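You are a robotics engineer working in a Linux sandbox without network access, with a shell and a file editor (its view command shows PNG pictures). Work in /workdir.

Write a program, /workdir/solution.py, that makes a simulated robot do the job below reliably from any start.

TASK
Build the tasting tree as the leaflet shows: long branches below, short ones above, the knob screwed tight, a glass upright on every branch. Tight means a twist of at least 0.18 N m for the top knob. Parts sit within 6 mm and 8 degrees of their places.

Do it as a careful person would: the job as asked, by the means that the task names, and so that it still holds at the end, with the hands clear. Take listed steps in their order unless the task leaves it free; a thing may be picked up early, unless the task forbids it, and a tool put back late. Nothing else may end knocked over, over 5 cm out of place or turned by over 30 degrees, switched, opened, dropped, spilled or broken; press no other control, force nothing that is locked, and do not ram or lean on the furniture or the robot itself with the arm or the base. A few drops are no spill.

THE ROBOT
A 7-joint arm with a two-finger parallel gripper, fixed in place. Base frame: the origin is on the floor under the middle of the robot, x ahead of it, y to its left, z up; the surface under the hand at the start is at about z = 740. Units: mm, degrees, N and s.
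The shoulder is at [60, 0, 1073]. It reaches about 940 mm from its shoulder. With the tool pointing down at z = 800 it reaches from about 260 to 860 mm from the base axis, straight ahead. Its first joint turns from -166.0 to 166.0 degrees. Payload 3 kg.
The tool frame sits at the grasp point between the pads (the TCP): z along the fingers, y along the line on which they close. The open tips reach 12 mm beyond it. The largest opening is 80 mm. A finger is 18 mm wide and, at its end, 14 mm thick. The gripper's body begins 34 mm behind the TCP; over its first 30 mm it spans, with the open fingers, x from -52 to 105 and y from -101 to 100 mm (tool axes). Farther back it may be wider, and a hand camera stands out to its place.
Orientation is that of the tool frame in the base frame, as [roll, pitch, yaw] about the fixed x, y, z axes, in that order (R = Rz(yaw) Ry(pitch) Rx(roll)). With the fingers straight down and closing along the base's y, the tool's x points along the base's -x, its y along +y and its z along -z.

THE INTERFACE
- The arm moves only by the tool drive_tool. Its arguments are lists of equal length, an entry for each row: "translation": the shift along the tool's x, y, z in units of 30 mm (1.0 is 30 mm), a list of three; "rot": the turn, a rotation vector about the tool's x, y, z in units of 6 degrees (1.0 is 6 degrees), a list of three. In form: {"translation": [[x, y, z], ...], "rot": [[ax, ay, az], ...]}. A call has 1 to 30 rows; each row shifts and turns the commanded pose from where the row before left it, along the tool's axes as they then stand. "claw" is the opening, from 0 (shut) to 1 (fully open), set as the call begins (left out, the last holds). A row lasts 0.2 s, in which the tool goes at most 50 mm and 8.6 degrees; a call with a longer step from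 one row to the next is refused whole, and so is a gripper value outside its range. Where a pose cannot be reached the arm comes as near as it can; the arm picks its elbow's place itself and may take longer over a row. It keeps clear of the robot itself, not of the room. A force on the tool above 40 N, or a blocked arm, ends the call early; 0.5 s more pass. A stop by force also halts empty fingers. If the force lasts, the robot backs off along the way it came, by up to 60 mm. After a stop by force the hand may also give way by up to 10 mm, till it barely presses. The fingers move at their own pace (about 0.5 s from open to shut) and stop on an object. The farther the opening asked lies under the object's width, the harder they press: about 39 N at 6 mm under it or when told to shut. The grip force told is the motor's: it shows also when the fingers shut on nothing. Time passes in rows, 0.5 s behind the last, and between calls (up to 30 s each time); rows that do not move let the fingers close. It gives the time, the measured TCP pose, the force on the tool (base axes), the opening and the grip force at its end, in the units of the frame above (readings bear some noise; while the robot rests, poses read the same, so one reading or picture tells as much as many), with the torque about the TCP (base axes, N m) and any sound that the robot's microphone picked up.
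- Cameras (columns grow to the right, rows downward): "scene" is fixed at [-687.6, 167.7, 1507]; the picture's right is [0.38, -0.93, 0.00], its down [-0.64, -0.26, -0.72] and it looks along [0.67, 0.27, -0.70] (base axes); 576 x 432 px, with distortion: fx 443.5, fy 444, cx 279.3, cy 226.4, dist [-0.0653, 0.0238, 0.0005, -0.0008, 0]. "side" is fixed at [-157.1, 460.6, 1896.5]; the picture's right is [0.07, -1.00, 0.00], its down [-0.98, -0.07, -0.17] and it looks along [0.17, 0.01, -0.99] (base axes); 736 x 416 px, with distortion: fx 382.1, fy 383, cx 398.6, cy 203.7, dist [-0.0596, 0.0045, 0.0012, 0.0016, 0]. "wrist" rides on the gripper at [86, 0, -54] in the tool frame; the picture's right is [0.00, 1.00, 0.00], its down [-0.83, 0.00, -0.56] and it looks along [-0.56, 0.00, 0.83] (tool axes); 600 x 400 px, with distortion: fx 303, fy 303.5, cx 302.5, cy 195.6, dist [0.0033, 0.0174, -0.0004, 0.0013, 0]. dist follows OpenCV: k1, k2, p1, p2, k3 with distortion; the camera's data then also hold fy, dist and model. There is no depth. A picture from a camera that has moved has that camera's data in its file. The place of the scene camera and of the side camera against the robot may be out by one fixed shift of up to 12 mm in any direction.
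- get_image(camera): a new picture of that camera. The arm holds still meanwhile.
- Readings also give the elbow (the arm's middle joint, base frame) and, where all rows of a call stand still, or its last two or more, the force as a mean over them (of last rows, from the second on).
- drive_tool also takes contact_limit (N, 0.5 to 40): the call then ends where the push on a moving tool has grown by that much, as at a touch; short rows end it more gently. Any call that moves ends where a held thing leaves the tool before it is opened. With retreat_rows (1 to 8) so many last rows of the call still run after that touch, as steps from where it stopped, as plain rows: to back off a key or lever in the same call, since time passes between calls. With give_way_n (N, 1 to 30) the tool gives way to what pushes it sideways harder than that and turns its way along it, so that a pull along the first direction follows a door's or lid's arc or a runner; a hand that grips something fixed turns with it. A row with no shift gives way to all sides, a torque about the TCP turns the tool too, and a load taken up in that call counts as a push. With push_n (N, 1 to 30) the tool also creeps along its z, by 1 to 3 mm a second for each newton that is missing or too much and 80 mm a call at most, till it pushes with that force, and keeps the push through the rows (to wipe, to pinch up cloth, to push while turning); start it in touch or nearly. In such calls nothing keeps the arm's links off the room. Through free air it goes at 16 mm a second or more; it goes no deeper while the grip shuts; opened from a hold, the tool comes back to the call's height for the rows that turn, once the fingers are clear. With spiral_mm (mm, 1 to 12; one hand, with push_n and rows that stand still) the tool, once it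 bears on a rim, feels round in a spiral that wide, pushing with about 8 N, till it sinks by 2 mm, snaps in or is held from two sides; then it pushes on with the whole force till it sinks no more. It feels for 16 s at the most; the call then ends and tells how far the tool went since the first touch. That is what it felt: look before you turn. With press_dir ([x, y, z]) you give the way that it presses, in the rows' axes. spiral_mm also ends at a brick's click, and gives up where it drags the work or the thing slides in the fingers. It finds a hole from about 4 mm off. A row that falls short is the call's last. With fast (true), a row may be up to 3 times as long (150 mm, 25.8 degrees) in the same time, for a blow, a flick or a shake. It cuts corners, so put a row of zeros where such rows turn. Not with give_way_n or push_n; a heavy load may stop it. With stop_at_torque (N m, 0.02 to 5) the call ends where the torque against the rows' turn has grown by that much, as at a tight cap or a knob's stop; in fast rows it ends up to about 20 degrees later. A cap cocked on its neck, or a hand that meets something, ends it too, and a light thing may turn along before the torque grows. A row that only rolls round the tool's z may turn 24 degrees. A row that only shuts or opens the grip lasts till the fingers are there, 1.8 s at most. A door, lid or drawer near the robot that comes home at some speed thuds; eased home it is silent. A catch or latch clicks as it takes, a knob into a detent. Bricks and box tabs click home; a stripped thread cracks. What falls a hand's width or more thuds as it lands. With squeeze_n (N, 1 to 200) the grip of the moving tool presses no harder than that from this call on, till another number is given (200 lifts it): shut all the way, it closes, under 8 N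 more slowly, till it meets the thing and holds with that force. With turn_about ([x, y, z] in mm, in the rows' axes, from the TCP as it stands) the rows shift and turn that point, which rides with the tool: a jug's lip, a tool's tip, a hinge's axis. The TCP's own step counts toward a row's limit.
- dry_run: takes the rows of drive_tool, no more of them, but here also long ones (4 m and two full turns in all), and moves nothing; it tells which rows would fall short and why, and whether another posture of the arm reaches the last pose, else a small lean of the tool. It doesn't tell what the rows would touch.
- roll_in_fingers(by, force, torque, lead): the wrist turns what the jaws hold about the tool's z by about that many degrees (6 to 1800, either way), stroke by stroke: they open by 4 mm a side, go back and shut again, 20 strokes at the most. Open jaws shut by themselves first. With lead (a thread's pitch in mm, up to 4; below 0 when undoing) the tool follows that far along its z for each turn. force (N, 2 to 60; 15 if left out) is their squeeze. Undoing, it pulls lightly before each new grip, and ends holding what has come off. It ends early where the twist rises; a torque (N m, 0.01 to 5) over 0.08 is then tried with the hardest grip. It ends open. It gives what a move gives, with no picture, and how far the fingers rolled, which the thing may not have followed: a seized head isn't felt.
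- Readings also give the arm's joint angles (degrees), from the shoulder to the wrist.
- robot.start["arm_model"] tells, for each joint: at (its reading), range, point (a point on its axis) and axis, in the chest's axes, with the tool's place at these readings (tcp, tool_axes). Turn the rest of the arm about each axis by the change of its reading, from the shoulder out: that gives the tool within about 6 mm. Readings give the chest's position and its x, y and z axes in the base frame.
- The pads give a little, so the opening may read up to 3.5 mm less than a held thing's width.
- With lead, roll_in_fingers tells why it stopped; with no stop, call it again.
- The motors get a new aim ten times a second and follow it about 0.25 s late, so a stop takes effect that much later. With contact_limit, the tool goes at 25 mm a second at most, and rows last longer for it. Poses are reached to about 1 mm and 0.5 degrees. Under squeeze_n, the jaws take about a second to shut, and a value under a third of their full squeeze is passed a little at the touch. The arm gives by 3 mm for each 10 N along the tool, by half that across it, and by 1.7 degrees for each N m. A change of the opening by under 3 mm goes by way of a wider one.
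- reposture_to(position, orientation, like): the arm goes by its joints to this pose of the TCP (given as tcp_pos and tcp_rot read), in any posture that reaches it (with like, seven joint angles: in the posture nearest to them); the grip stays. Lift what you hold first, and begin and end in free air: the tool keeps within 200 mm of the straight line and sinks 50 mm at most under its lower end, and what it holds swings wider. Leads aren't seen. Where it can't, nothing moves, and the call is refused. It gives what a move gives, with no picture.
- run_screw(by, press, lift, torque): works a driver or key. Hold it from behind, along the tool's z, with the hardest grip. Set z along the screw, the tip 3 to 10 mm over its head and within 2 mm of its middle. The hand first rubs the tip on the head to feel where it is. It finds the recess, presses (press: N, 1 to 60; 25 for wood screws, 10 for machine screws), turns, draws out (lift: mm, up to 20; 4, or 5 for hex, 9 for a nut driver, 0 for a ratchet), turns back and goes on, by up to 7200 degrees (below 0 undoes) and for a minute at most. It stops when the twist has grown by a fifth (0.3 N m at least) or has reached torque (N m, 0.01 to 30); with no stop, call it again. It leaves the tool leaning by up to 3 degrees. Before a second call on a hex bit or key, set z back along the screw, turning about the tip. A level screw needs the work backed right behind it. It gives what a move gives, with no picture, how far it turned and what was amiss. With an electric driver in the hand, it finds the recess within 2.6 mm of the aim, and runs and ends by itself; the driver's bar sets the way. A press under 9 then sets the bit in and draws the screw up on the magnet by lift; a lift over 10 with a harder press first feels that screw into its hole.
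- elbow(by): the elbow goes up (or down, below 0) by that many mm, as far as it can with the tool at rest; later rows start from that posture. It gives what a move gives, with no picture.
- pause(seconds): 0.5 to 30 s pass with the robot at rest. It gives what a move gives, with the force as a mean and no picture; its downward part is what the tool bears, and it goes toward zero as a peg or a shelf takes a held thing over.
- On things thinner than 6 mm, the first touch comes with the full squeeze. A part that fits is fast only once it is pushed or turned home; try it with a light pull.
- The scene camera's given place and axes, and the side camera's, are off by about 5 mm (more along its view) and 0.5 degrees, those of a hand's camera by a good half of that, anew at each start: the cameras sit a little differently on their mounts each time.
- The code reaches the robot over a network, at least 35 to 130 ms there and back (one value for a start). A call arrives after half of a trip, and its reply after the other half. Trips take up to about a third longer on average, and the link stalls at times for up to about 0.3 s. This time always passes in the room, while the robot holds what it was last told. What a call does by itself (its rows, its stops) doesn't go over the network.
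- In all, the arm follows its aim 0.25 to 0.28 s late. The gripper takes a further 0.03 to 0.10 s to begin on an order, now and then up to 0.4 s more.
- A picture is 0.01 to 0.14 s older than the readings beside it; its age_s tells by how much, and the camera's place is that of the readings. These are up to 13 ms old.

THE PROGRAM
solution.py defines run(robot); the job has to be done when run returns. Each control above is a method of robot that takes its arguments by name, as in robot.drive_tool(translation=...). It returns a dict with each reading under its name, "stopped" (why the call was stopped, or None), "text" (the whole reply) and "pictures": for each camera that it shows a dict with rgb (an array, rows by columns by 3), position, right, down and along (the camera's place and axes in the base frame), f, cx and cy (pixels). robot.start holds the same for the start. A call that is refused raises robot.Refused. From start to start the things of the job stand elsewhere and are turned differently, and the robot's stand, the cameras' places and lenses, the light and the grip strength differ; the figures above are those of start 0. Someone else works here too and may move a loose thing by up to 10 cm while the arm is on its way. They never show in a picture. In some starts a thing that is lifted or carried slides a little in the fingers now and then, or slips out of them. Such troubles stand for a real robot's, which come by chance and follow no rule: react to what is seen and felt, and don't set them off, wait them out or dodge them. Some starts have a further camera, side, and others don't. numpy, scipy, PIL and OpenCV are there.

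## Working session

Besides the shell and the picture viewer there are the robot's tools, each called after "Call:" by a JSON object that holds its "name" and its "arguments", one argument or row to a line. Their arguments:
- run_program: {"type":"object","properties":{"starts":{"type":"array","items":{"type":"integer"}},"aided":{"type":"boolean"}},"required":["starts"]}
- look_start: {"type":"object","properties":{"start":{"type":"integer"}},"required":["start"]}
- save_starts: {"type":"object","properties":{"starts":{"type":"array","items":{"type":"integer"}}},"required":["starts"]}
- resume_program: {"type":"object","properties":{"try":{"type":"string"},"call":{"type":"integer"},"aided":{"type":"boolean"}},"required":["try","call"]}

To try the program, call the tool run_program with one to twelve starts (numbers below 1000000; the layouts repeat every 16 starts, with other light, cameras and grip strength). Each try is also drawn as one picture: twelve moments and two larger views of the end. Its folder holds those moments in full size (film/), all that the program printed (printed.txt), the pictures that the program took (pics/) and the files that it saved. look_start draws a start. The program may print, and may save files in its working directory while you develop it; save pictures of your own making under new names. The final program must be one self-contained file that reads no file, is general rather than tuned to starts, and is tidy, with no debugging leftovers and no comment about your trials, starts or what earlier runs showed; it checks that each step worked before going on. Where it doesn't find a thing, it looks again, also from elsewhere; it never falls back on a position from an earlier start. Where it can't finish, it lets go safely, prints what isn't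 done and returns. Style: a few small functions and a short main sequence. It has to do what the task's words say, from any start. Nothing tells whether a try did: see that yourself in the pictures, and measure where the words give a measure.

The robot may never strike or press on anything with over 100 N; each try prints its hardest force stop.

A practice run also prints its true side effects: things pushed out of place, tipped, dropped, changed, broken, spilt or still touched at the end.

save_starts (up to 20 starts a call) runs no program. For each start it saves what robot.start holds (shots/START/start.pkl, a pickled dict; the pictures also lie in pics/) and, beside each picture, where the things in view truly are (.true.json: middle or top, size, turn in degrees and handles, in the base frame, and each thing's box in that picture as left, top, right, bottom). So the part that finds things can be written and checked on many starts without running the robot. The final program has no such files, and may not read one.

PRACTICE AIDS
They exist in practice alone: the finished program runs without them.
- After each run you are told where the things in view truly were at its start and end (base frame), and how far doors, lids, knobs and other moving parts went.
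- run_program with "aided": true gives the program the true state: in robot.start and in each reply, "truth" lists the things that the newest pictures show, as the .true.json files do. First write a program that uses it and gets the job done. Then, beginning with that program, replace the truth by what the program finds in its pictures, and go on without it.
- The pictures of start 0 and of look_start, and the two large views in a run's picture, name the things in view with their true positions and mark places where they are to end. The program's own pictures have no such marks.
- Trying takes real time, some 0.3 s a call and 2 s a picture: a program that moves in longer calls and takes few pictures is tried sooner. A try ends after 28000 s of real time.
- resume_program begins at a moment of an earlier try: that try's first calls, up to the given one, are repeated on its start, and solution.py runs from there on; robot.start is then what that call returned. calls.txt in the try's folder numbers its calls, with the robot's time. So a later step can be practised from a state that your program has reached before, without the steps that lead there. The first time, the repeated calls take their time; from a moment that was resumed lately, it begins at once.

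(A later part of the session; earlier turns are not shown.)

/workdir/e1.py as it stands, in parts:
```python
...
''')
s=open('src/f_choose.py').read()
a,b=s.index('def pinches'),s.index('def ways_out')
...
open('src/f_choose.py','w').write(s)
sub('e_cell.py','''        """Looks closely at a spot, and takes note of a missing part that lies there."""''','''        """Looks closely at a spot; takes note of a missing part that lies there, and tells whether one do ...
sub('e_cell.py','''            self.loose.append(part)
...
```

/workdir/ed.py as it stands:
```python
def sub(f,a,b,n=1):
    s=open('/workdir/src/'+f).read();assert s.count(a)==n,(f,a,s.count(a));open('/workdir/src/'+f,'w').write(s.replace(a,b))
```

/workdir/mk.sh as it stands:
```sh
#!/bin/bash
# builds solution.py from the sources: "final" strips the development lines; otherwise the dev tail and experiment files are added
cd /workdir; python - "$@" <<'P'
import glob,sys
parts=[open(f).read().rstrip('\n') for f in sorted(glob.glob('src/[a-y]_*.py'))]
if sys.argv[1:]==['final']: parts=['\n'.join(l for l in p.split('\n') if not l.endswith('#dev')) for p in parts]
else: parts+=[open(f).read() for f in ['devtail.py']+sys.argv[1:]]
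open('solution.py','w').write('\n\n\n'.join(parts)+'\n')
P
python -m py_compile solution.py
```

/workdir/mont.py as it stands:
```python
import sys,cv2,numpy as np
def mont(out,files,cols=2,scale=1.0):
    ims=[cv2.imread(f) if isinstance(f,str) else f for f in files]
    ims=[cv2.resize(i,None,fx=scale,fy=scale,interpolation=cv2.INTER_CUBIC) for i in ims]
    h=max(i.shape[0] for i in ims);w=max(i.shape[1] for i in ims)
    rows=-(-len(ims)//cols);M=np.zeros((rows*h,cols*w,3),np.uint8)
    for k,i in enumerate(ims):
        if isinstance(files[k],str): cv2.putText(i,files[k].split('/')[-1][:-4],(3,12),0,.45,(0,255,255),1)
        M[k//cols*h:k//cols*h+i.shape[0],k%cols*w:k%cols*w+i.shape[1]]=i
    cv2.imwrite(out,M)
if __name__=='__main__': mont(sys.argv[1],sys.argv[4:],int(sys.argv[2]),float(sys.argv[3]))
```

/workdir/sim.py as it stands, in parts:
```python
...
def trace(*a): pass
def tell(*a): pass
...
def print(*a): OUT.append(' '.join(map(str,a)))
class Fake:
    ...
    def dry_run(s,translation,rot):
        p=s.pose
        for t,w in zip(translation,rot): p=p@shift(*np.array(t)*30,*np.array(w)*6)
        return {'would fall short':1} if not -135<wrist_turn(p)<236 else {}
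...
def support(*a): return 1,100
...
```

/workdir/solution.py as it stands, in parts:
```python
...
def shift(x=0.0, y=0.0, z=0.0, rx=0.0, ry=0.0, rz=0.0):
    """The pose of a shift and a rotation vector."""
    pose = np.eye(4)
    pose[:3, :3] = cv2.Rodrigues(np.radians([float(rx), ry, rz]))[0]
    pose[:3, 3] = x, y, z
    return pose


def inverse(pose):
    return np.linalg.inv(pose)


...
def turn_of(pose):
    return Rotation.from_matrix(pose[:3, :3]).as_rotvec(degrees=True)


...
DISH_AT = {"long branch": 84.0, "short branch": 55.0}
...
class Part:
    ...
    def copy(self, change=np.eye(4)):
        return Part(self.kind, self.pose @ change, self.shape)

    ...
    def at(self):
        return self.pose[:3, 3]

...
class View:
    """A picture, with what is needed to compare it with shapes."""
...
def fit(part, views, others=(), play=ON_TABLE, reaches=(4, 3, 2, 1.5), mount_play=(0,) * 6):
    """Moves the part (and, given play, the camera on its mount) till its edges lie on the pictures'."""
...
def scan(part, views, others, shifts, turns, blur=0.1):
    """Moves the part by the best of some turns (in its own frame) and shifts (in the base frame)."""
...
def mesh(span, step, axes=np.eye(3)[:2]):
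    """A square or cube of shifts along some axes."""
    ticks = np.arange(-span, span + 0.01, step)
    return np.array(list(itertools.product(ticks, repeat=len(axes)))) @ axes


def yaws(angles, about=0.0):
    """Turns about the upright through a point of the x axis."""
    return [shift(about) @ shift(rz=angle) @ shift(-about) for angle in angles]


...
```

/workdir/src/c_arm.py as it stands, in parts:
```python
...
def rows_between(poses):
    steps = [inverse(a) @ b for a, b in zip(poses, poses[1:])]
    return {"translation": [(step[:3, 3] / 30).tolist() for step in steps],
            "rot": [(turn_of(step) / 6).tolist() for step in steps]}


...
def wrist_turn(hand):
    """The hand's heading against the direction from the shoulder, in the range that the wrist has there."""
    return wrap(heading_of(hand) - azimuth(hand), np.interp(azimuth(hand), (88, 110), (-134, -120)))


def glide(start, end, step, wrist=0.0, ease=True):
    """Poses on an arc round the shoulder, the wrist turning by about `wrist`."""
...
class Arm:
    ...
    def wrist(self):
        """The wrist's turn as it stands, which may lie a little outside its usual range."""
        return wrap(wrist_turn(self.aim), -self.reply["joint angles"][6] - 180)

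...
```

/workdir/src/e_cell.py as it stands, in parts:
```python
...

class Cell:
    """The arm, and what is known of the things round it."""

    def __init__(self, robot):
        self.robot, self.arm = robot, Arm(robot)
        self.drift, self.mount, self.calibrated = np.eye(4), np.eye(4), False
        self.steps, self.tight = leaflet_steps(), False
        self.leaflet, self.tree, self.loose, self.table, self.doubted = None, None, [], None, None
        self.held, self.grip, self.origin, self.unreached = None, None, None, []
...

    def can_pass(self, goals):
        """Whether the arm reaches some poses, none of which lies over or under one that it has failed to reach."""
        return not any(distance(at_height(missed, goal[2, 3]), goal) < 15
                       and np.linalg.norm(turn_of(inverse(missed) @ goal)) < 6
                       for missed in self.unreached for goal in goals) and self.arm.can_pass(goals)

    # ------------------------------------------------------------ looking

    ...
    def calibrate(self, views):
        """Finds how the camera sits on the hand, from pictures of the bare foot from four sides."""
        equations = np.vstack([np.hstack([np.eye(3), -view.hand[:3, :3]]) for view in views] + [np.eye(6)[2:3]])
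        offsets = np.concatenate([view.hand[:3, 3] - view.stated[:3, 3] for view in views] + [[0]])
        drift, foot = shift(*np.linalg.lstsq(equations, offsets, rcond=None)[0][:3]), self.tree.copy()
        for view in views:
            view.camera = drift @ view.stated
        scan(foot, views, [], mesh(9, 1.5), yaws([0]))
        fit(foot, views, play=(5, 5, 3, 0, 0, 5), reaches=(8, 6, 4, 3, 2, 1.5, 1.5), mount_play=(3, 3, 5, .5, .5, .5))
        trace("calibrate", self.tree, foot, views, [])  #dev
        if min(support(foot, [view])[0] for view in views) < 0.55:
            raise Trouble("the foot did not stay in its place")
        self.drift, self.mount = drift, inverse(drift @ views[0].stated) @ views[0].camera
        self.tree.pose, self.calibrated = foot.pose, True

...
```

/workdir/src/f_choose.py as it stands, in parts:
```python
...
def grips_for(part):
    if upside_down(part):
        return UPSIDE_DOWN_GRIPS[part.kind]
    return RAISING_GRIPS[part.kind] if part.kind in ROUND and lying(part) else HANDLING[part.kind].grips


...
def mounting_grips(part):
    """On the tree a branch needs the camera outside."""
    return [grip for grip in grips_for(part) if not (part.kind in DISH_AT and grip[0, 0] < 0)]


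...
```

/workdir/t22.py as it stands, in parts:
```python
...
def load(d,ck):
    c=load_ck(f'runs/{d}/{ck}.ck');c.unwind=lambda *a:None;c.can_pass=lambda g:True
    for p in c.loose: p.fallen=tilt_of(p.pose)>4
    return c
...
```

View /workdir/v/c.png

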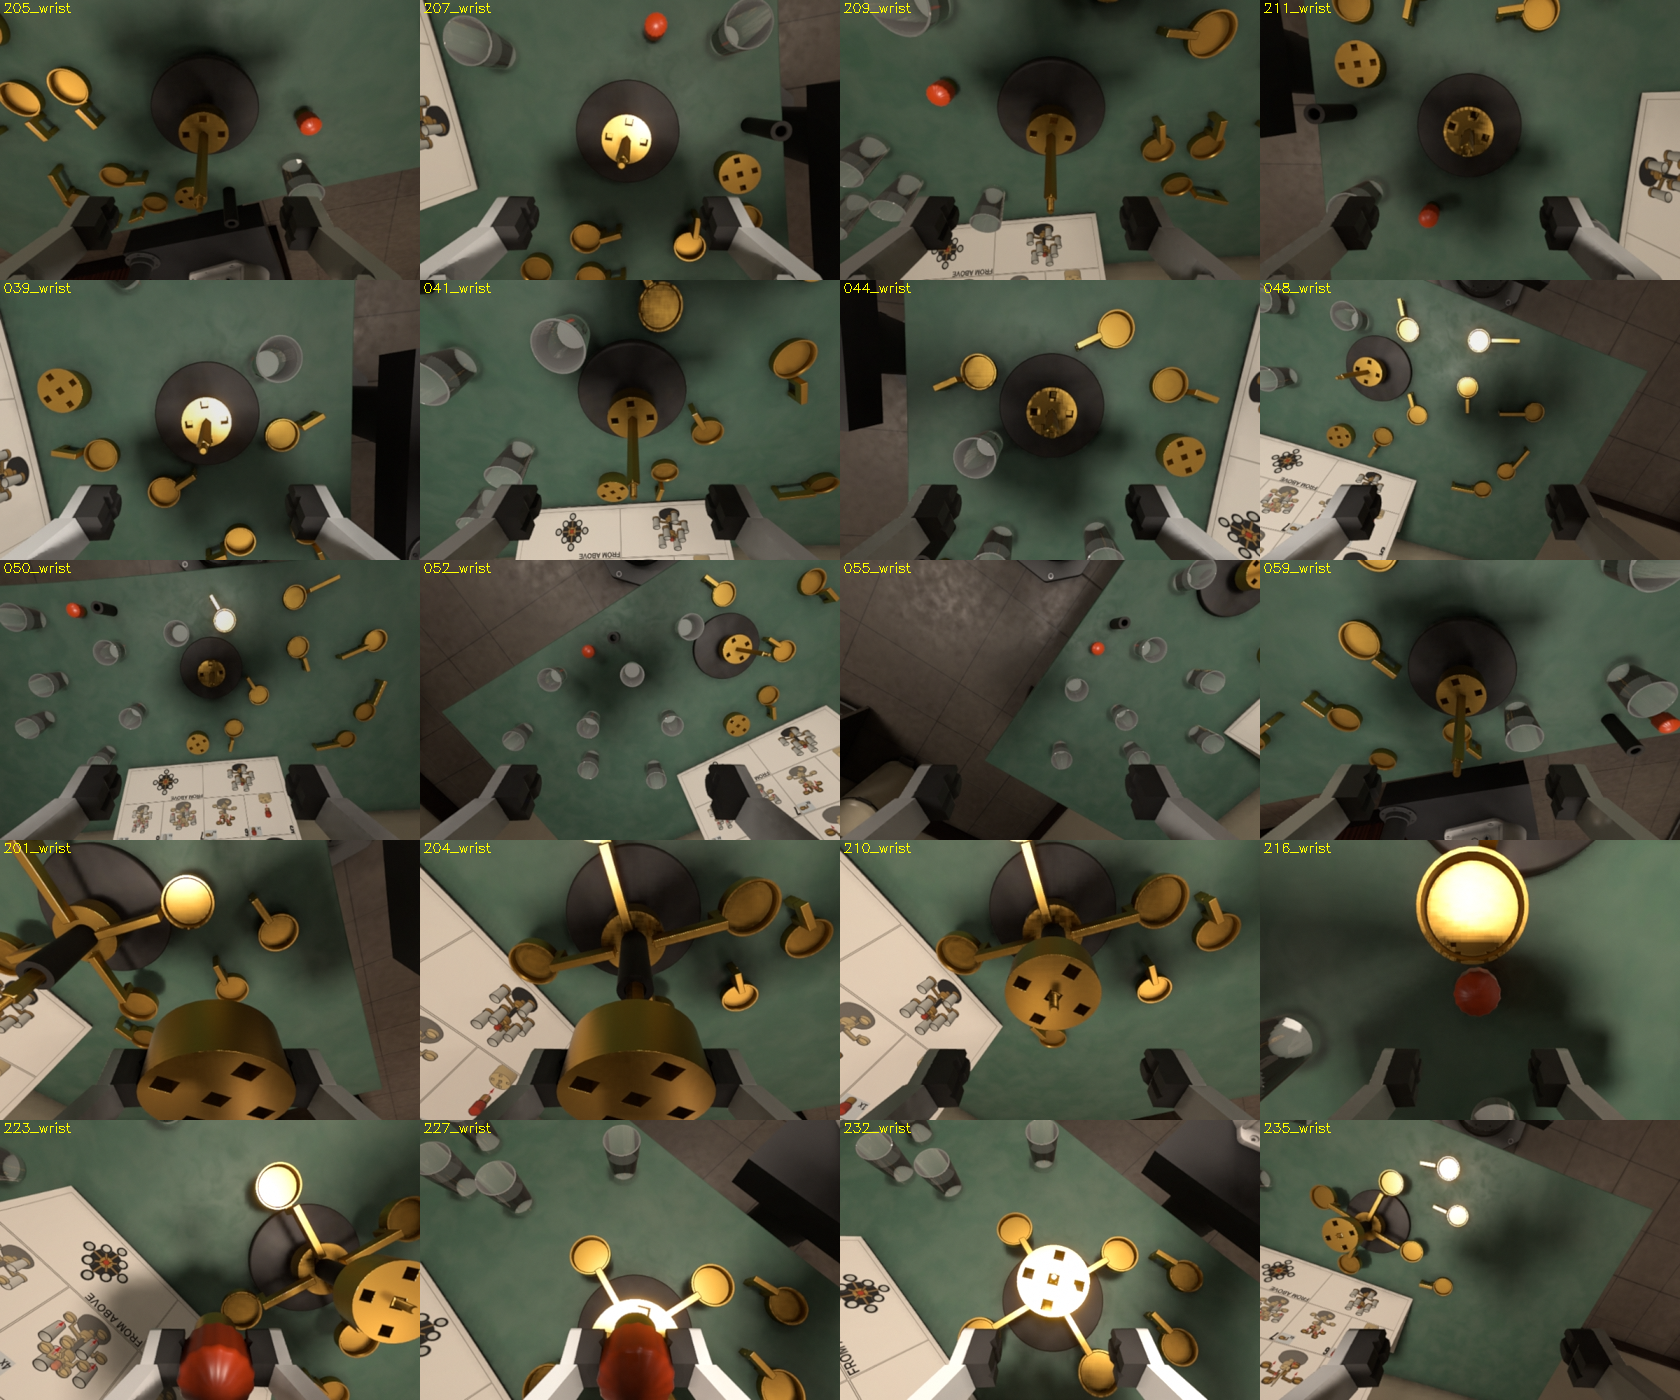

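```bash
cd /workdir; cp solution.py solution_056.py; python - <<'E'
from ed import sub
sub('e_cell.py','''        if min(support(foot, [view])[0] for view in views) < 0.55:''','''        if support(foot, views)[0] < 0.55 or min(support(foot, [view])[0] for view in views) < 0.35:''')
sub('c_arm.py','''    def can_pass(self, goals):
        """Whether the arm reaches these poses one after the other."""
        poses, turn = [self.aim], self.wrist
        for goal in goals:
            way = glide(poses[-1], goal, 40.0, wrist_turn(goal) - turn, ease=False)
            poses, turn = poses + way[::-1][::6][::-1], wrist_turn(goal)
        return "would fall short" not in self.robot.dry_run(**rows_between(poses))''','''    def reaches(self, goals, turns):
        poses = [self.aim]
        for goal, turn in zip(goals, np.diff([self.wrist] + turns)):
            poses += glide(poses[-1], goal, 40.0, turn, ease=False)[::-1][::6][::-1]
        try:
            return "would fall short" not in self.robot.dry_run(**rows_between(poses))
        except self.robot.Refused:
            return False

    def can_pass(self, goals):
        """Whether the arm reaches these poses one after the other, with the wrist either way round."""
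        usual = [wrist_turn(goal) for goal in goals]
        other = [turn + 360 if turn < -120 else turn for turn in usual]
        return self.reaches(goals, usual) or other != usual and self.reaches(goals, other)''')
E
./mk.sh final; python lint.py | grep -v "undefined top"; awk 'length>120' solution.py
cat > t31.py <<'E'
from solution import *
import glob,json
from PIL import Image
V=[]
for f in sorted(glob.glob('runs/056_start496014/pics/*wrist.json'))[-4:]:
    p=json.load(open(f));p['rgb']=np.array(Image.open(f[:-4]+'png').convert('RGB'));V.append(View(p))
foot=Part('foot',shift(139,527,740,rz=-18))
scan(foot,V,[],mesh(9,1.5),yaws([0]))
fit(foot,V,play=(5,5,3,0,0,5),reaches=(8,6,4,3,2,1.5,1.5),mount_play=(3,3,5,.5,.5,.5))
print(foot.at,turn_of(foot.pose),[round(support(foot,[v])[0],2) for v in V],support(foot,V))
for d in (3,6,20): print(d,[round(support(Part('foot',shift(d,d/2)@foot.pose),[v])[0],2) for v in V])
E
timeout 25 python sim.py "[6]" "[0]" | cut -c1-80 & timeout 25 python t31.py; wait
```

```text
dups []
unused ['run']
[141.19583508 532.03736651 739.54288609] [  0.           0.         -20.79578435] [np.float64(0.22), np.float64(0.72), np.float64(0.28), np.float64(0.09)] (np.float64(0.328793300905002), 1575)
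3 [np.float64(0.13), np.float64(0.39), np.float64(0.32), np.float64(0.08)]
6 [np.float64(0.1), np.float64(0.16), np.float64(0.26), np.float64(0.06)]
20 [np.float64(0.03), np.float64(-0.01), np.float64(-0.02), np.float64(-0.01)]
6 0  ok 19 foot r 504 parks 3 ['  way left -0.0', '  way left 0.0', '  way left 
```

```bash
cd /workdir; python - <<'E'
from ed import sub
sub('e_cell.py','''        for view in views:
            view.camera = drift @ view.stated
        scan(foot, views, [], mesh(9, 1.5), yaws([0]))
        fit(foot, views, play=(5, 5, 3, 0, 0, 5), reaches=(8, 6, 4, 3, 2, 1.5, 1.5), mount_play=(3, 3, 5, .5, .5, .5))
''','''        fit_with_mount(foot, views, drift)
''')
sub('e_cell.py','''if support(foot, views)[0] < 0.55 or min(support(foot, [view])[0] for view in views) < 0.35:''','''if min(support(foot, [view])[0] for view in views) < 0.5:''')
sub('e_cell.py','''class Cell:''','''def fit_with_mount(foot, views, drift):
    """Fits the foot, and the camera's seat on the hand, to pictures from opposite sides."""
    def agreement(offset):
        for view in views:
            view.camera = drift @ view.stated @ shift(*offset)
        return support(foot, views)[0]

    sightings = [foot.copy() for _ in views]
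    for sighting, view in zip(sightings, views):
        view.camera = drift @ view.stated
        scan(sighting, [view], [], mesh(18, 1.5), yaws([0]))
    foot.pose = shift(*np.mean([sighting.at - foot.at for sighting in sightings], axis=0)) @ foot.pose
    agreement(max(mesh(9, 1.5), key=agreement))
    fit(foot, views, play=(5, 5, 3, 0, 0, 5), reaches=(8, 6, 4, 3, 2, 1.5, 1.5), mount_play=(3, 3, 5, .5, .5, .5))


class Cell:''')
E
./mk.sh final; python lint.py | grep -v "undefined top"; awk 'length>120' solution.py
cat > t31.py <<'E'
from solution import *
import glob,json,sys,time
from PIL import Image
for s,sl,p0 in eval(sys.argv[1]):
  V=[];t=time.time()
  for f in sorted(glob.glob('runs/056_start%d/pics/*wrist.json'%s))[sl]:
    p=json.load(open(f));p['rgb']=np.array(Image.open(f[:-4]+'png').convert('RGB'));V.append(View(p))
  V=[v for v in V if v.stated[2,3]<1100][:4]
  foot=Part('foot',shift(p0[0],p0[1],740,rz=p0[2]))
  fit_with_mount(foot,V,np.eye(4));m=inverse(V[0].stated)@V[0].camera
  print(s,foot.at.round(1),turn_of(foot.pose).round(1),np.round([support(foot,[v])[0] for v in V],2),m[:3,3].round(1),turn_of(m).round(2),round(time.time()-t,1),flush=True)
E
timeout 30 python t31.py "[(496014,slice(-4,None),(142,530,-19)),(368003,slice(0,12),(141,611,161))]" & timeout 30 python t31.py "[(448008,slice(0,12),(152,556,1)),(400005,slice(0,12),(149,637,87))]"; wait
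```

```text
dups []
unused ['run']
496014 [139.8 528.1 740.6] [  0.   0. -18.] [0.67 0.73 0.7  0.65] [ 5.8  2.1 -0.4] [ 0.16  0.03 -0.12] 1.0
448008 [142.3 546.  743.3] [0. 0. 1.] [0.   0.04 0.02 0.03] [-8.1  3.7 -3.5] [0.19 0.27 0.05] 1.9
368003 [137.1 613.8 741.3] [  0.    0.  161.2] [0.66 0.72 0.72 0.74] [-2.   0.8 -1.8] [0.09 0.05 0.05] 2.1
400005 [152.  635.4 740. ] [ 0.   0.  87.9] [0.71 0.72 0.76 0.65] [-0.   2.2  8.2] [-0.09  0.3  -0.19] 1.9
```

```bash
cd /workdir; timeout 30 python t31.py "[(448008,slice(0,12),(100,516,1)),(336001,slice(0,12),(102,548,-104)),(352002,slice(0,13),(481,415,-136))]" & timeout 30 python t31.py "[(384004,slice(0,12),(186,517,-178)),(416006,slice(0,12),(105,500,1)),(432007,slice(0,12),(252,612,-102))]"; wait; python mont.py v/k.png 3 1.0 runs/056_start336001/pics/{216,223,227}_wrist.png
```

```text
448008 [ 98.7 511.7 740.2] [0.  0.  1.8] [0.   0.71 0.68 0.69] [ 4.  -1.7  2. ] [-0.04  0.24 -0.  ] 1.3
384004 [192.1 512.7 740.4] [  -0.    -0.  -178.9] [0.75 0.73 0.73 0.75] [ 1.4 -1.5 -2.4] [ 0.16 -0.17  0.15] 1.8
336001 [100.4 547.1 740.5] [  -0.    -0.  -104.2] [0.7  0.73 0.71 0.63] [-0.5 -2.   5.9] [-0.13 -0.08  0.2 ] 1.8
416006 [100.7 504.2 740.6] [0.  0.  0.1] [0.67 0.72 0.7  0.65] [ 0.6  2.4 -3.5] [0.36 0.07 0.05] 1.7
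352002 [480.3 415.7 740.8] [  -0.    -0.  -135.8] [0.74 0.68 0.73 0.69] [-0.8 -0.6  2.6] [0.09 0.13 0.17] 1.6
432007 [255.7 615.7 740.9] [  -0.   -0. -103.] [0.68 0.73 0.68 0.66] [-0.7  0.8  0.5] [ 0.14 -0.11 -0.13] 1.6
```

View /workdir/v/k.png

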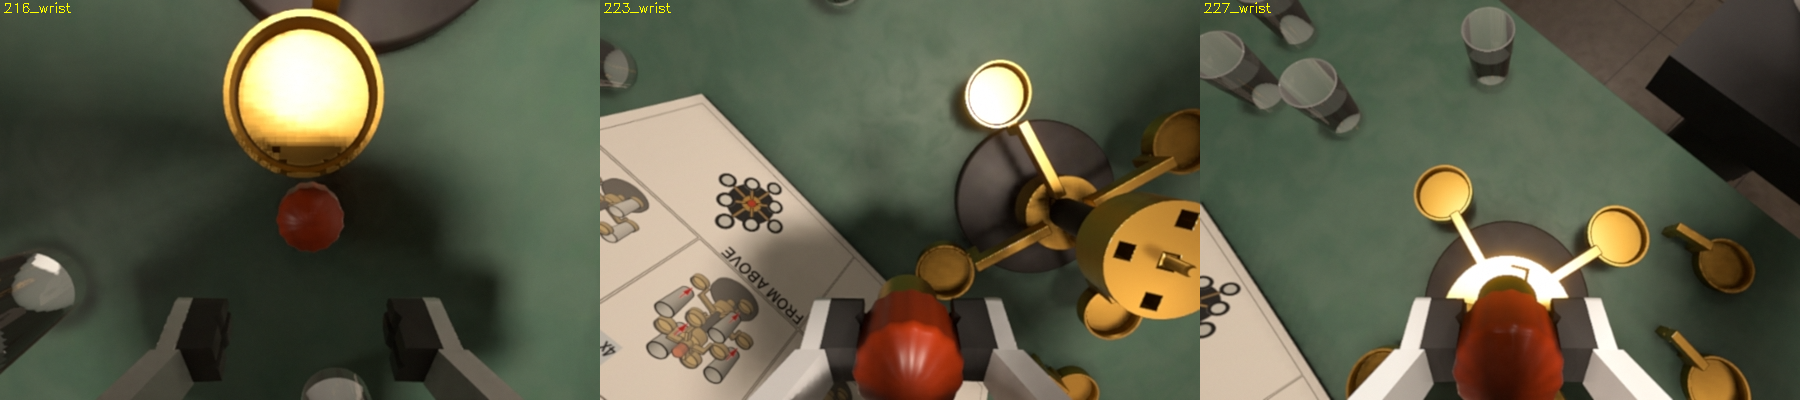

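```bash
cd /workdir; python - <<'E'
from ed import sub
sub('f_choose.py','''    """On the tree a branch needs the camera outside."""
    return [grip for grip in grips_for(part) if not (part.kind in DISH_AT and grip[0, 0] < 0)]''','''    """On the tree a branch needs the camera outside, and the knob a nearly upright hand."""
    return [grip for grip in grips_for(part)
            if not (part.kind in DISH_AT and grip[0, 0] < 0 or part.kind == "knob" and grip[2, 2] > -0.9)]''')
E
./mk.sh final; python lint.py | grep -v "undefined top"; awk 'length>120' solution.py; grep -c "#dev\|devlog\|trace(\|tell(\|open(" solution.py; timeout 28 python sim.py "[1]" "[0]" | cut -c1-50,300-460 & timeout 28 python sim.py "[10]" "[0]" | cut -c1-50,300-460; wait
```

```text
dups []
unused ['run']
0
1 0  ok 19 foot r 548 parks 2 ['  way left 0.0', '0 l10 l10 l12 l10 s h k24 s30 s s10 s g20 g24 g24 g10 g g40 g g20 
```

Call:
{"name": "run_program", "arguments": {
  "starts": [512001,528010,544008,560014,576006]
}}

```text
start 512001: the program ran to its end; ended at 1089 s after 446 calls; force stops 0; side effects: none; picture: runs/057_start512001/film.png
truly, at the start (base frame, mm): tree foot middle [101.0, 546.0, 827.0], turned -104.0 degrees; trunk sleeve middle [103.0, 354.0, 775.0], turned 120.0 degrees; upper hub middle [201.0, 362.0, 752.0], turned 15.0 degrees; long branch middle [-193.0, 391.0, 755.0], turned -96.0 degrees; tasting glass middle [364.0, 541.0, 774.0], turned 174.0 degrees; long branch middle [-361.0, 495.0, 755.0], turned 53.0 degrees; tasting glass middle [632.0, 608.0, 774.0], turned 86.0 degrees; long branch middle [-203.0, 516.0, 755.0], turned 168.0 degrees; tasting glass middle [292.0, 383.0, 774.0], turned 171.0 degrees; long branch middle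 [-209.0, 698.0, 755.0], turned -84.0 degrees; tasting glass middle [556.0, 368.0, 774.0], turned 99.0 degrees; short branch middle [-2.0, 380.0, 755.0], turned -169.0 degrees; tasting glass middle [440.0, 338.0, 774.0], turned -43.0 degrees; short branch middle [-54.0, 466.0, 755.0], turned 176.0 degrees; tasting glass middle [494.0, 511.0, 774.0], turned 86.0 degrees; short branch middle [-68.0, 554.0, 755.0], turned -171.0 degrees
truly, at the end (base frame, mm): tree foot middle [101.0, 546.0, 827.0], turned -104.0 degrees; trunk sleeve middle [100.0, 546.0, 844.0], turned 104.0 degrees; upper hub middle [101.0, 546.0, 891.0], turned 121.0 degrees; long branch middle [29.0, 564.0, 804.0], turned 166.0 degrees; tasting glass middle [-3.0, 570.0, 826.0], turned -94.0 degrees; long branch middle [118.0, 618.0, 804.0], turned 76.0 degrees; tasting glass middle [167.0, 585.0, 921.0], turned 177.0 degrees; long branch middle [172.0, 529.0, 804.0], turned -14.0 degrees; tasting glass middle [205.0, 522.0, 826.0], turned -157.0 degrees; long branch middle [83.0, 475.0, 804.0], turned -104.0 degrees; tasting glass middle [142.0, 480.0, 921.0], turned 129.0 degrees; short branch middle [151.0, 577.0, 899.0], turned 31.0 degrees; tasting glass middle [61.0, 612.0, 921.0], turned 3.0 degrees; short branch middle [131.0, 496.0, 899.0], turned -59.0 degrees; tasting glass middle [75.0, 443.0, 826.0], turned 58.0 degrees; short branch middle [71.0, 597.0, 899.0], turned 121.0 degrees
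Moving a short branch to a free spot.
Moving a long branch to a free spot.
The tree is built, with the knob tight and a glass on every branch.

start 528010: the program ran to its end; ended at 986 s after 425 calls; force stops 0; side effects: none; picture: runs/057_start528010/film.png
truly, at the start (base frame, mm): tree foot middle [196.0, 616.0, 827.0], turned -3.0 degrees; trunk sleeve middle [-49.0, 514.0, 775.0], turned -11.0 degrees; upper hub middle [236.0, 475.0, 752.0], turned -86.0 degrees; long branch middle [-246.0, 519.0, 755.0], turned 99.0 degrees; tasting glass middle [496.0, 534.0, 774.0], turned 29.0 degrees; long branch middle [-131.0, 541.0, 755.0], turned 84.0 degrees; tasting glass middle [322.0, 704.0, 774.0], turned 71.0 degrees; long branch middle [22.0, 773.0, 755.0], turned 89.0 degrees; tasting glass middle [628.0, 455.0, 774.0], turned -12.0 degrees; long branch middle [-248.0, 705.0, 755.0], turned 114.0 degrees; tasting glass middle [362.0, 578.0, 774.0], turned 59.0 degrees; short branch middle [-105.0, 431.0, 755.0], turned 179.0 degrees; tasting glass middle [512.0, 644.0, 774.0], turned 157.0 degrees; short branch middle [25.0, 520.0, 755.0], turned 50.0 degrees; tasting glass middle [399.0, 777.0, 774.0], turned 78.0 degrees; short branch middle [38.0, 632.0, 755.0], turned -144.0 degrees
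truly, at the end (base frame, mm): tree foot middle [196.0, 616.0, 827.0], turned -3.0 degrees; trunk sleeve middle [196.0, 616.0, 844.0], turned -25.0 degrees; upper hub middle [196.0, 616.0, 891.0], turned -48.0 degrees; long branch middle [123.0, 620.0, 805.0], turned 177.0 degrees; tasting glass middle [496.0, 534.0, 774.0], turned 29.0 degrees; long branch middle [199.0, 689.0, 805.0], turned 87.0 degrees; tasting glass middle [322.0, 704.0, 774.0], turned 71.0 degrees; long branch middle [193.0, 543.0, 805.0], turned -93.0 degrees; tasting glass middle [628.0, 455.0, 774.0], turned -12.0 degrees; long branch middle [269.0, 613.0, 805.0], turned -3.0 degrees; tasting glass middle [362.0, 578.0, 774.0], turned 59.0 degrees; short branch middle [-105.0, 431.0, 755.0], turned 179.0 degrees; tasting glass middle [512.0, 644.0, 774.0], turned 157.0 degrees; short branch middle [25.0, 520.0, 755.0], turned 50.0 degrees; tasting glass middle [399.0, 777.0, 774.0], turned 78.0 degrees; short branch middle [-75.0, 638.0, 755.0], turned -18.0 degrees
Moving a short branch to a free spot.
Moving a knob to a free spot.
Setback: a move was stopped: stopped in row 20: the held thing left the tool; the commanded pose is now the measured one.
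Moving a hub to a free spot.
Moving a sleeve to a free spot.
Setback: the knob would not go in.
Setback: found no knob that can be brought to the tree.
Setback: the knob is not seen in the fingers.
Setback: the knob is not seen in the fingers.
Setback: the knob does not sit in its place.
Setback: found no knob that can be brought to the tree.
Not done: 1 x knob not in place; 4 x short branch not in place; 8 x glass not in place; the knob is not tight.

start 544008: the program ran to its end; ended at 1180 s after 496 calls; force stops 0; side effects: none; picture: runs/057_start544008/film.png
truly, at the start (base frame, mm): tree foot middle [150.0, 553.0, 827.0], turned 0.0 degrees; trunk sleeve middle [309.0, 364.0, 775.0], turned 170.0 degrees; upper hub middle [151.0, 707.0, 752.0], turned -63.0 degrees; long branch middle [-128.0, 362.0, 755.0], turned 19.0 degrees; tasting glass middle [162.0, 425.0, 774.0], turned 154.0 degrees; long branch middle [-256.0, 493.0, 755.0], turned -160.0 degrees; tasting glass middle [293.0, 602.0, 774.0], turned 143.0 degrees; long branch middle [-215.0, 741.0, 755.0], turned -173.0 degrees; tasting glass middle [397.0, 716.0, 774.0], turned -68.0 degrees; long branch middle [-295.0, 630.0, 755.0], turned 75.0 degrees; tasting glass middle [314.0, 450.0, 774.0], turned -114.0 degrees; short branch middle [66.0, 391.0, 755.0], turned 118.0 degrees; tasting glass middle [476.0, 370.0, 774.0], turned 100.0 degrees; short branch middle [57.0, 693.0, 755.0], turned -105.0 degrees; tasting glass middle [468.0, 508.0, 774.0], turned -45.0 degrees; short branch middle [-115.0, 497.0, 755.0], turned -70.0 degrees
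truly, at the end (base frame, mm): tree foot middle [150.0, 553.0, 827.0], turned 0.0 degrees; trunk sleeve middle [150.0, 553.0, 844.0], turned -157.0 degrees; upper hub middle [150.0, 553.0, 891.0], turned -45.0 degrees; long branch middle [77.0, 553.0, 804.0], turned 180.0 degrees; tasting glass middle [151.0, 448.0, 826.0], turned 125.0 degrees; long branch middle [150.0, 479.0, 804.0], turned -90.0 degrees; tasting glass middle [44.0, 553.0, 826.0], turned -82.0 degrees; long branch middle [224.0, 553.0, 804.0], turned 0.0 degrees; tasting glass middle [150.0, 660.0, 826.0], turned 82.0 degrees; long branch middle [150.0, 626.0, 804.0], turned 90.0 degrees; tasting glass middle [256.0, 553.0, 826.0], turned -54.0 degrees; short branch middle [192.0, 594.0, 899.0], turned 45.0 degrees; tasting glass middle [204.0, 499.0, 921.0], turned 129.0 degrees; short branch middle [109.0, 595.0, 899.0], turned 135.0 degrees; tasting glass middle [95.0, 606.0, 921.0], turned -15.0 degrees; short branch middle [108.0, 511.0, 899.0], turned -135.0 degrees
Moving a short branch to a free spot.
Setback: the short branch is not where it was.
Moving a short branch to a free spot.
Moving a glass to a free spot.
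Moving a hub to a free spot.
Moving a short branch to a free spot.
The tree is built, with the knob tight and a glass on every branch.

start 560014: the program ran to its end; ended at 1229 s after 527 calls; force stops 0; side effects: none; picture: runs/057_start560014/film.png
truly, at the start (base frame, mm): tree foot middle [139.0, 527.0, 827.0], turned -18.0 degrees; trunk sleeve middle [121.0, 348.0, 775.0], turned -62.0 degrees; upper hub middle [57.0, 377.0, 752.0], turned -83.0 degrees; long branch middle [-163.0, 339.0, 755.0], turned -162.0 degrees; tasting glass middle [274.0, 681.0, 774.0], turned -63.0 degrees; long branch middle [-151.0, 457.0, 755.0], turned -109.0 degrees; tasting glass middle [662.0, 360.0, 774.0], turned 0.0 degrees; long branch middle [-89.0, 722.0, 755.0], turned -24.0 degrees; tasting glass middle [426.0, 543.0, 774.0], turned 128.0 degrees; long branch middle [-209.0, 608.0, 755.0], turned 166.0 degrees; tasting glass middle [457.0, 406.0, 774.0], turned 30.0 degrees; short branch middle [-40.0, 365.0, 755.0], turned 12.0 degrees; tasting glass middle [244.0, 376.0, 774.0], turned -134.0 degrees; short branch middle [-39.0, 454.0, 755.0], turned 165.0 degrees; tasting glass middle [546.0, 488.0, 774.0], turned 179.0 degrees; short branch middle [-14.0, 601.0, 755.0], turned 98.0 degrees
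truly, at the end (base frame, mm): tree foot middle [139.0, 527.0, 827.0], turned -18.0 degrees; trunk sleeve middle [140.0, 526.0, 844.0], turned -85.0 degrees; upper hub middle [140.0, 527.0, 891.0], turned -153.0 degrees; long branch middle [70.0, 549.0, 804.0], turned 162.0 degrees; tasting glass middle [40.0, 558.0, 826.0], turned -36.0 degrees; long branch middle [209.0, 503.0, 804.0], turned -18.0 degrees; tasting glass middle [209.0, 562.0, 921.0], turned 73.0 degrees; long branch middle [163.0, 596.0, 804.0], turned 72.0 degrees; tasting glass middle [106.0, 426.0, 826.0], turned 95.0 degrees; long branch middle [117.0, 457.0, 804.0], turned -108.0 degrees; tasting glass middle [105.0, 594.0, 921.0], turned 71.0 degrees; short branch middle [113.0, 579.0, 899.0], turned 117.0 degrees; tasting glass middle [241.0, 493.0, 826.0], turned -123.0 degrees; short branch middle [192.0, 553.0, 899.0], turned 27.0 degrees; tasting glass middle [174.0, 460.0, 921.0], turned -154.0 degrees; short branch middle [166.0, 474.0, 899.0], turned -63.0 degrees
Moving a knob to a free spot.
Moving a long branch to a free spot.
Setback: the short branch is out of reach.
Setback: the short branch is not between the fingers.
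The tree is built, with the knob tight and a glass on every branch.

start 576006: the program ran to its end; ended at 3605 s after 1252 calls; force stops 0; side effects: none; picture: runs/057_start576006/film.png
truly, at the start (base frame, mm): tree foot middle [100.0, 503.0, 827.0], turned 0.0 degrees; trunk sleeve middle [112.0, 363.0, 775.0], turned -108.0 degrees; upper hub middle [362.0, 301.0, 752.0], turned -134.0 degrees; long branch middle [-239.0, 340.0, 755.0], turned -163.0 degrees; tasting glass middle [443.0, 667.0, 774.0], turned -119.0 degrees; long branch middle [-196.0, 429.0, 755.0], turned 172.0 degrees; tasting glass middle [194.0, 639.0, 774.0], turned -18.0 degrees; long branch middle [-277.0, 512.0, 755.0], turned -174.0 degrees; tasting glass middle [247.0, 490.0, 774.0], turned -146.0 degrees; long branch middle [-248.0, 602.0, 755.0], turned -180.0 degrees; tasting glass middle [499.0, 506.0, 774.0], turned -50.0 degrees; short branch middle [-41.0, 335.0, 755.0], turned -103.0 degrees; tasting glass middle [578.0, 354.0, 774.0], turned 17.0 degrees; short branch middle [-140.0, 536.0, 755.0], turned 77.0 degrees; tasting glass middle [376.0, 522.0, 774.0], turned 1.0 degrees; short branch middle [-228.0, 717.0, 755.0], turned -176.0 degrees
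truly, at the end (base frame, mm): tree foot middle [101.0, 589.0, 827.0], turned -1.0 degrees; trunk sleeve middle [100.0, 589.0, 844.0], turned -112.0 degrees; upper hub middle [101.0, 589.0, 891.0], turned -135.0 degrees; long branch middle [102.0, 662.0, 805.0], turned 89.0 degrees; tasting glass middle [-200.0, 540.0, 774.0], turned -74.0 degrees; long branch middle [174.0, 588.0, 804.0], turned -1.0 degrees; tasting glass middle [-121.0, 380.0, 774.0], turned 47.0 degrees; long branch middle [27.0, 589.0, 804.0], turned 179.0 degrees; tasting glass middle [100.0, 482.0, 826.0], turned -176.0 degrees; long branch middle [100.0, 515.0, 804.0], turned -91.0 degrees; tasting glass middle [460.0, 560.0, 774.0], turned -73.0 degrees; short branch middle [142.0, 547.0, 899.0], turned -45.0 degrees; tasting glass middle [540.0, 361.0, 774.0], turned -14.0 degrees; short branch middle [142.0, 630.0, 899.0], turned 45.0 degrees; tasting glass middle [207.0, 587.0, 826.0], turned 74.0 degrees; short branch middle [59.0, 547.0, 899.0], turned -135.0 degrees
Setback: the foot did not stay in its place.
Moving a short branch to a free spot.
Moving a glass to a free spot.
Setback: a move was stopped: stopped in row 3: the held thing left the tool; the commanded pose is now the measured one.
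Moving a long branch to a free spot.
Moving a glass to a free spot.
Moving a glass to a free spot.
Moving a glass to a free spot.
Moving a glass to a free spot.
Moving a glass to a free spot.
Moving a glass to a free spot.
Moving a glass to a free spot.
Moving a glass to a free spot.
Moving a glass to a free spot.
Moving a glass to a free spot.
Moving a glass to a free spot.
Moving a glass to a free spot.
Moving a glass to a free spot.
Moving a glass to a free spot.
Moving a glass to a free spot.
Setback: found no glass that can be brought to the tree.
Moving a glass to a free spot.
Moving a glass to a free spot.
Moving a glass to a free spot.
Moving a glass to a free spot.
Moving a glass to a free spot.
Moving a glass to a free spot.
Moving a glass to a free spot.
Moving a glass to a free spot.
Moving a glass to a free spot.
Moving a glass to a free spot.
Moving a glass to a free spot.
Moving a glass to a free spot.
Moving a glass to a free spot.
Moving a glass to a free spot.
Moving a glass to a free spot.
Setback: found no glass that can be brought to the tree.
Moving a glass to a free spot.
Moving a glass to a free spot.
Moving a glass to a free spot.
Moving a glass to a free spot.
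Moving a glass to a free spot.
Moving a glass to a free spot.
Moving a glass to a free spot.
Moving a glass to a free spot.
Moving a glass to a free spot.
Moving a glass to a free spot.
Moving a glass to a free spot.
Moving a glass to a free spot.
Moving a glass to a free spot.
Moving a glass to a free spot.
Moving a glass to a free spot.
Setback: found no glass that can be brought to the tree.
Moving a glass to a free spot.
Moving a glass to a free spot.
Moving a glass to a free spot.
Moving a glass to a free spot.
Moving a glass to a free spot.
Moving a glass to a free spot.
Moving a glass to a free spot.
Moving a glass to a free spot.
Moving a glass to a free spot.
Moving a glass to a free spot.
Moving a glass to a free spot.
Moving a glass to a free spot.
Moving a glass to a free spot.
Moving a glass to a free spot.
Moving a glass to a free spot.
Setback: found no glass that can be brought to the tree.
Not done: 5 x glass not in place.
```

```bash
cd /workdir; cmp solution.py runs/057_start512001/solution.py && echo same; python mont.py v/e.png 3 0.7 $(for d in runs/057_*; do ls $d/pics/*wrist.png | tail -1; done)
```

```text
same
```

View /workdir/v/e.png

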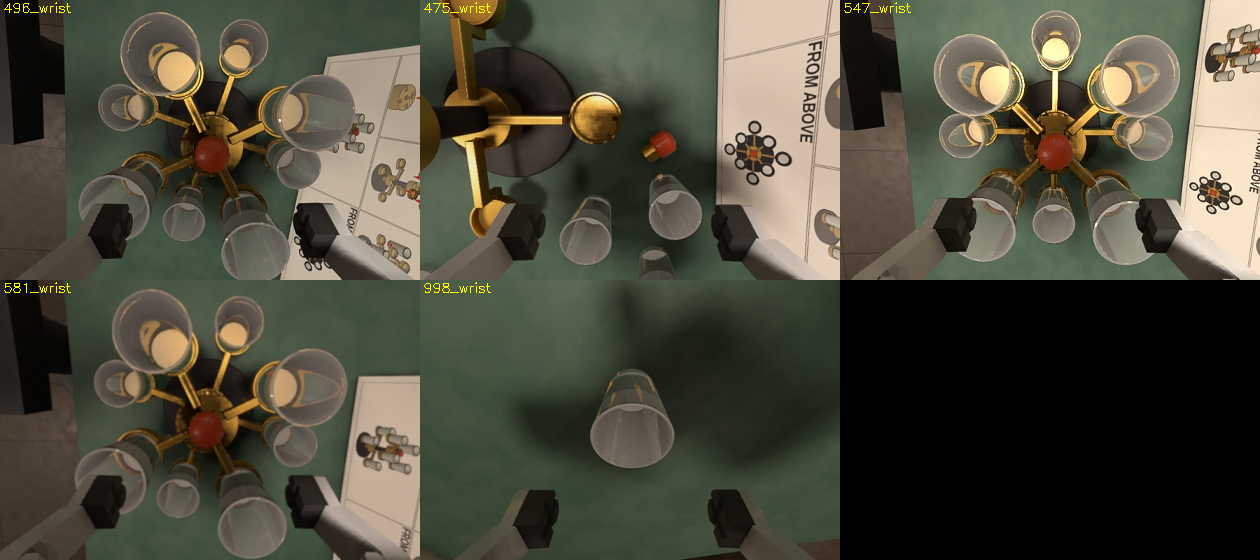

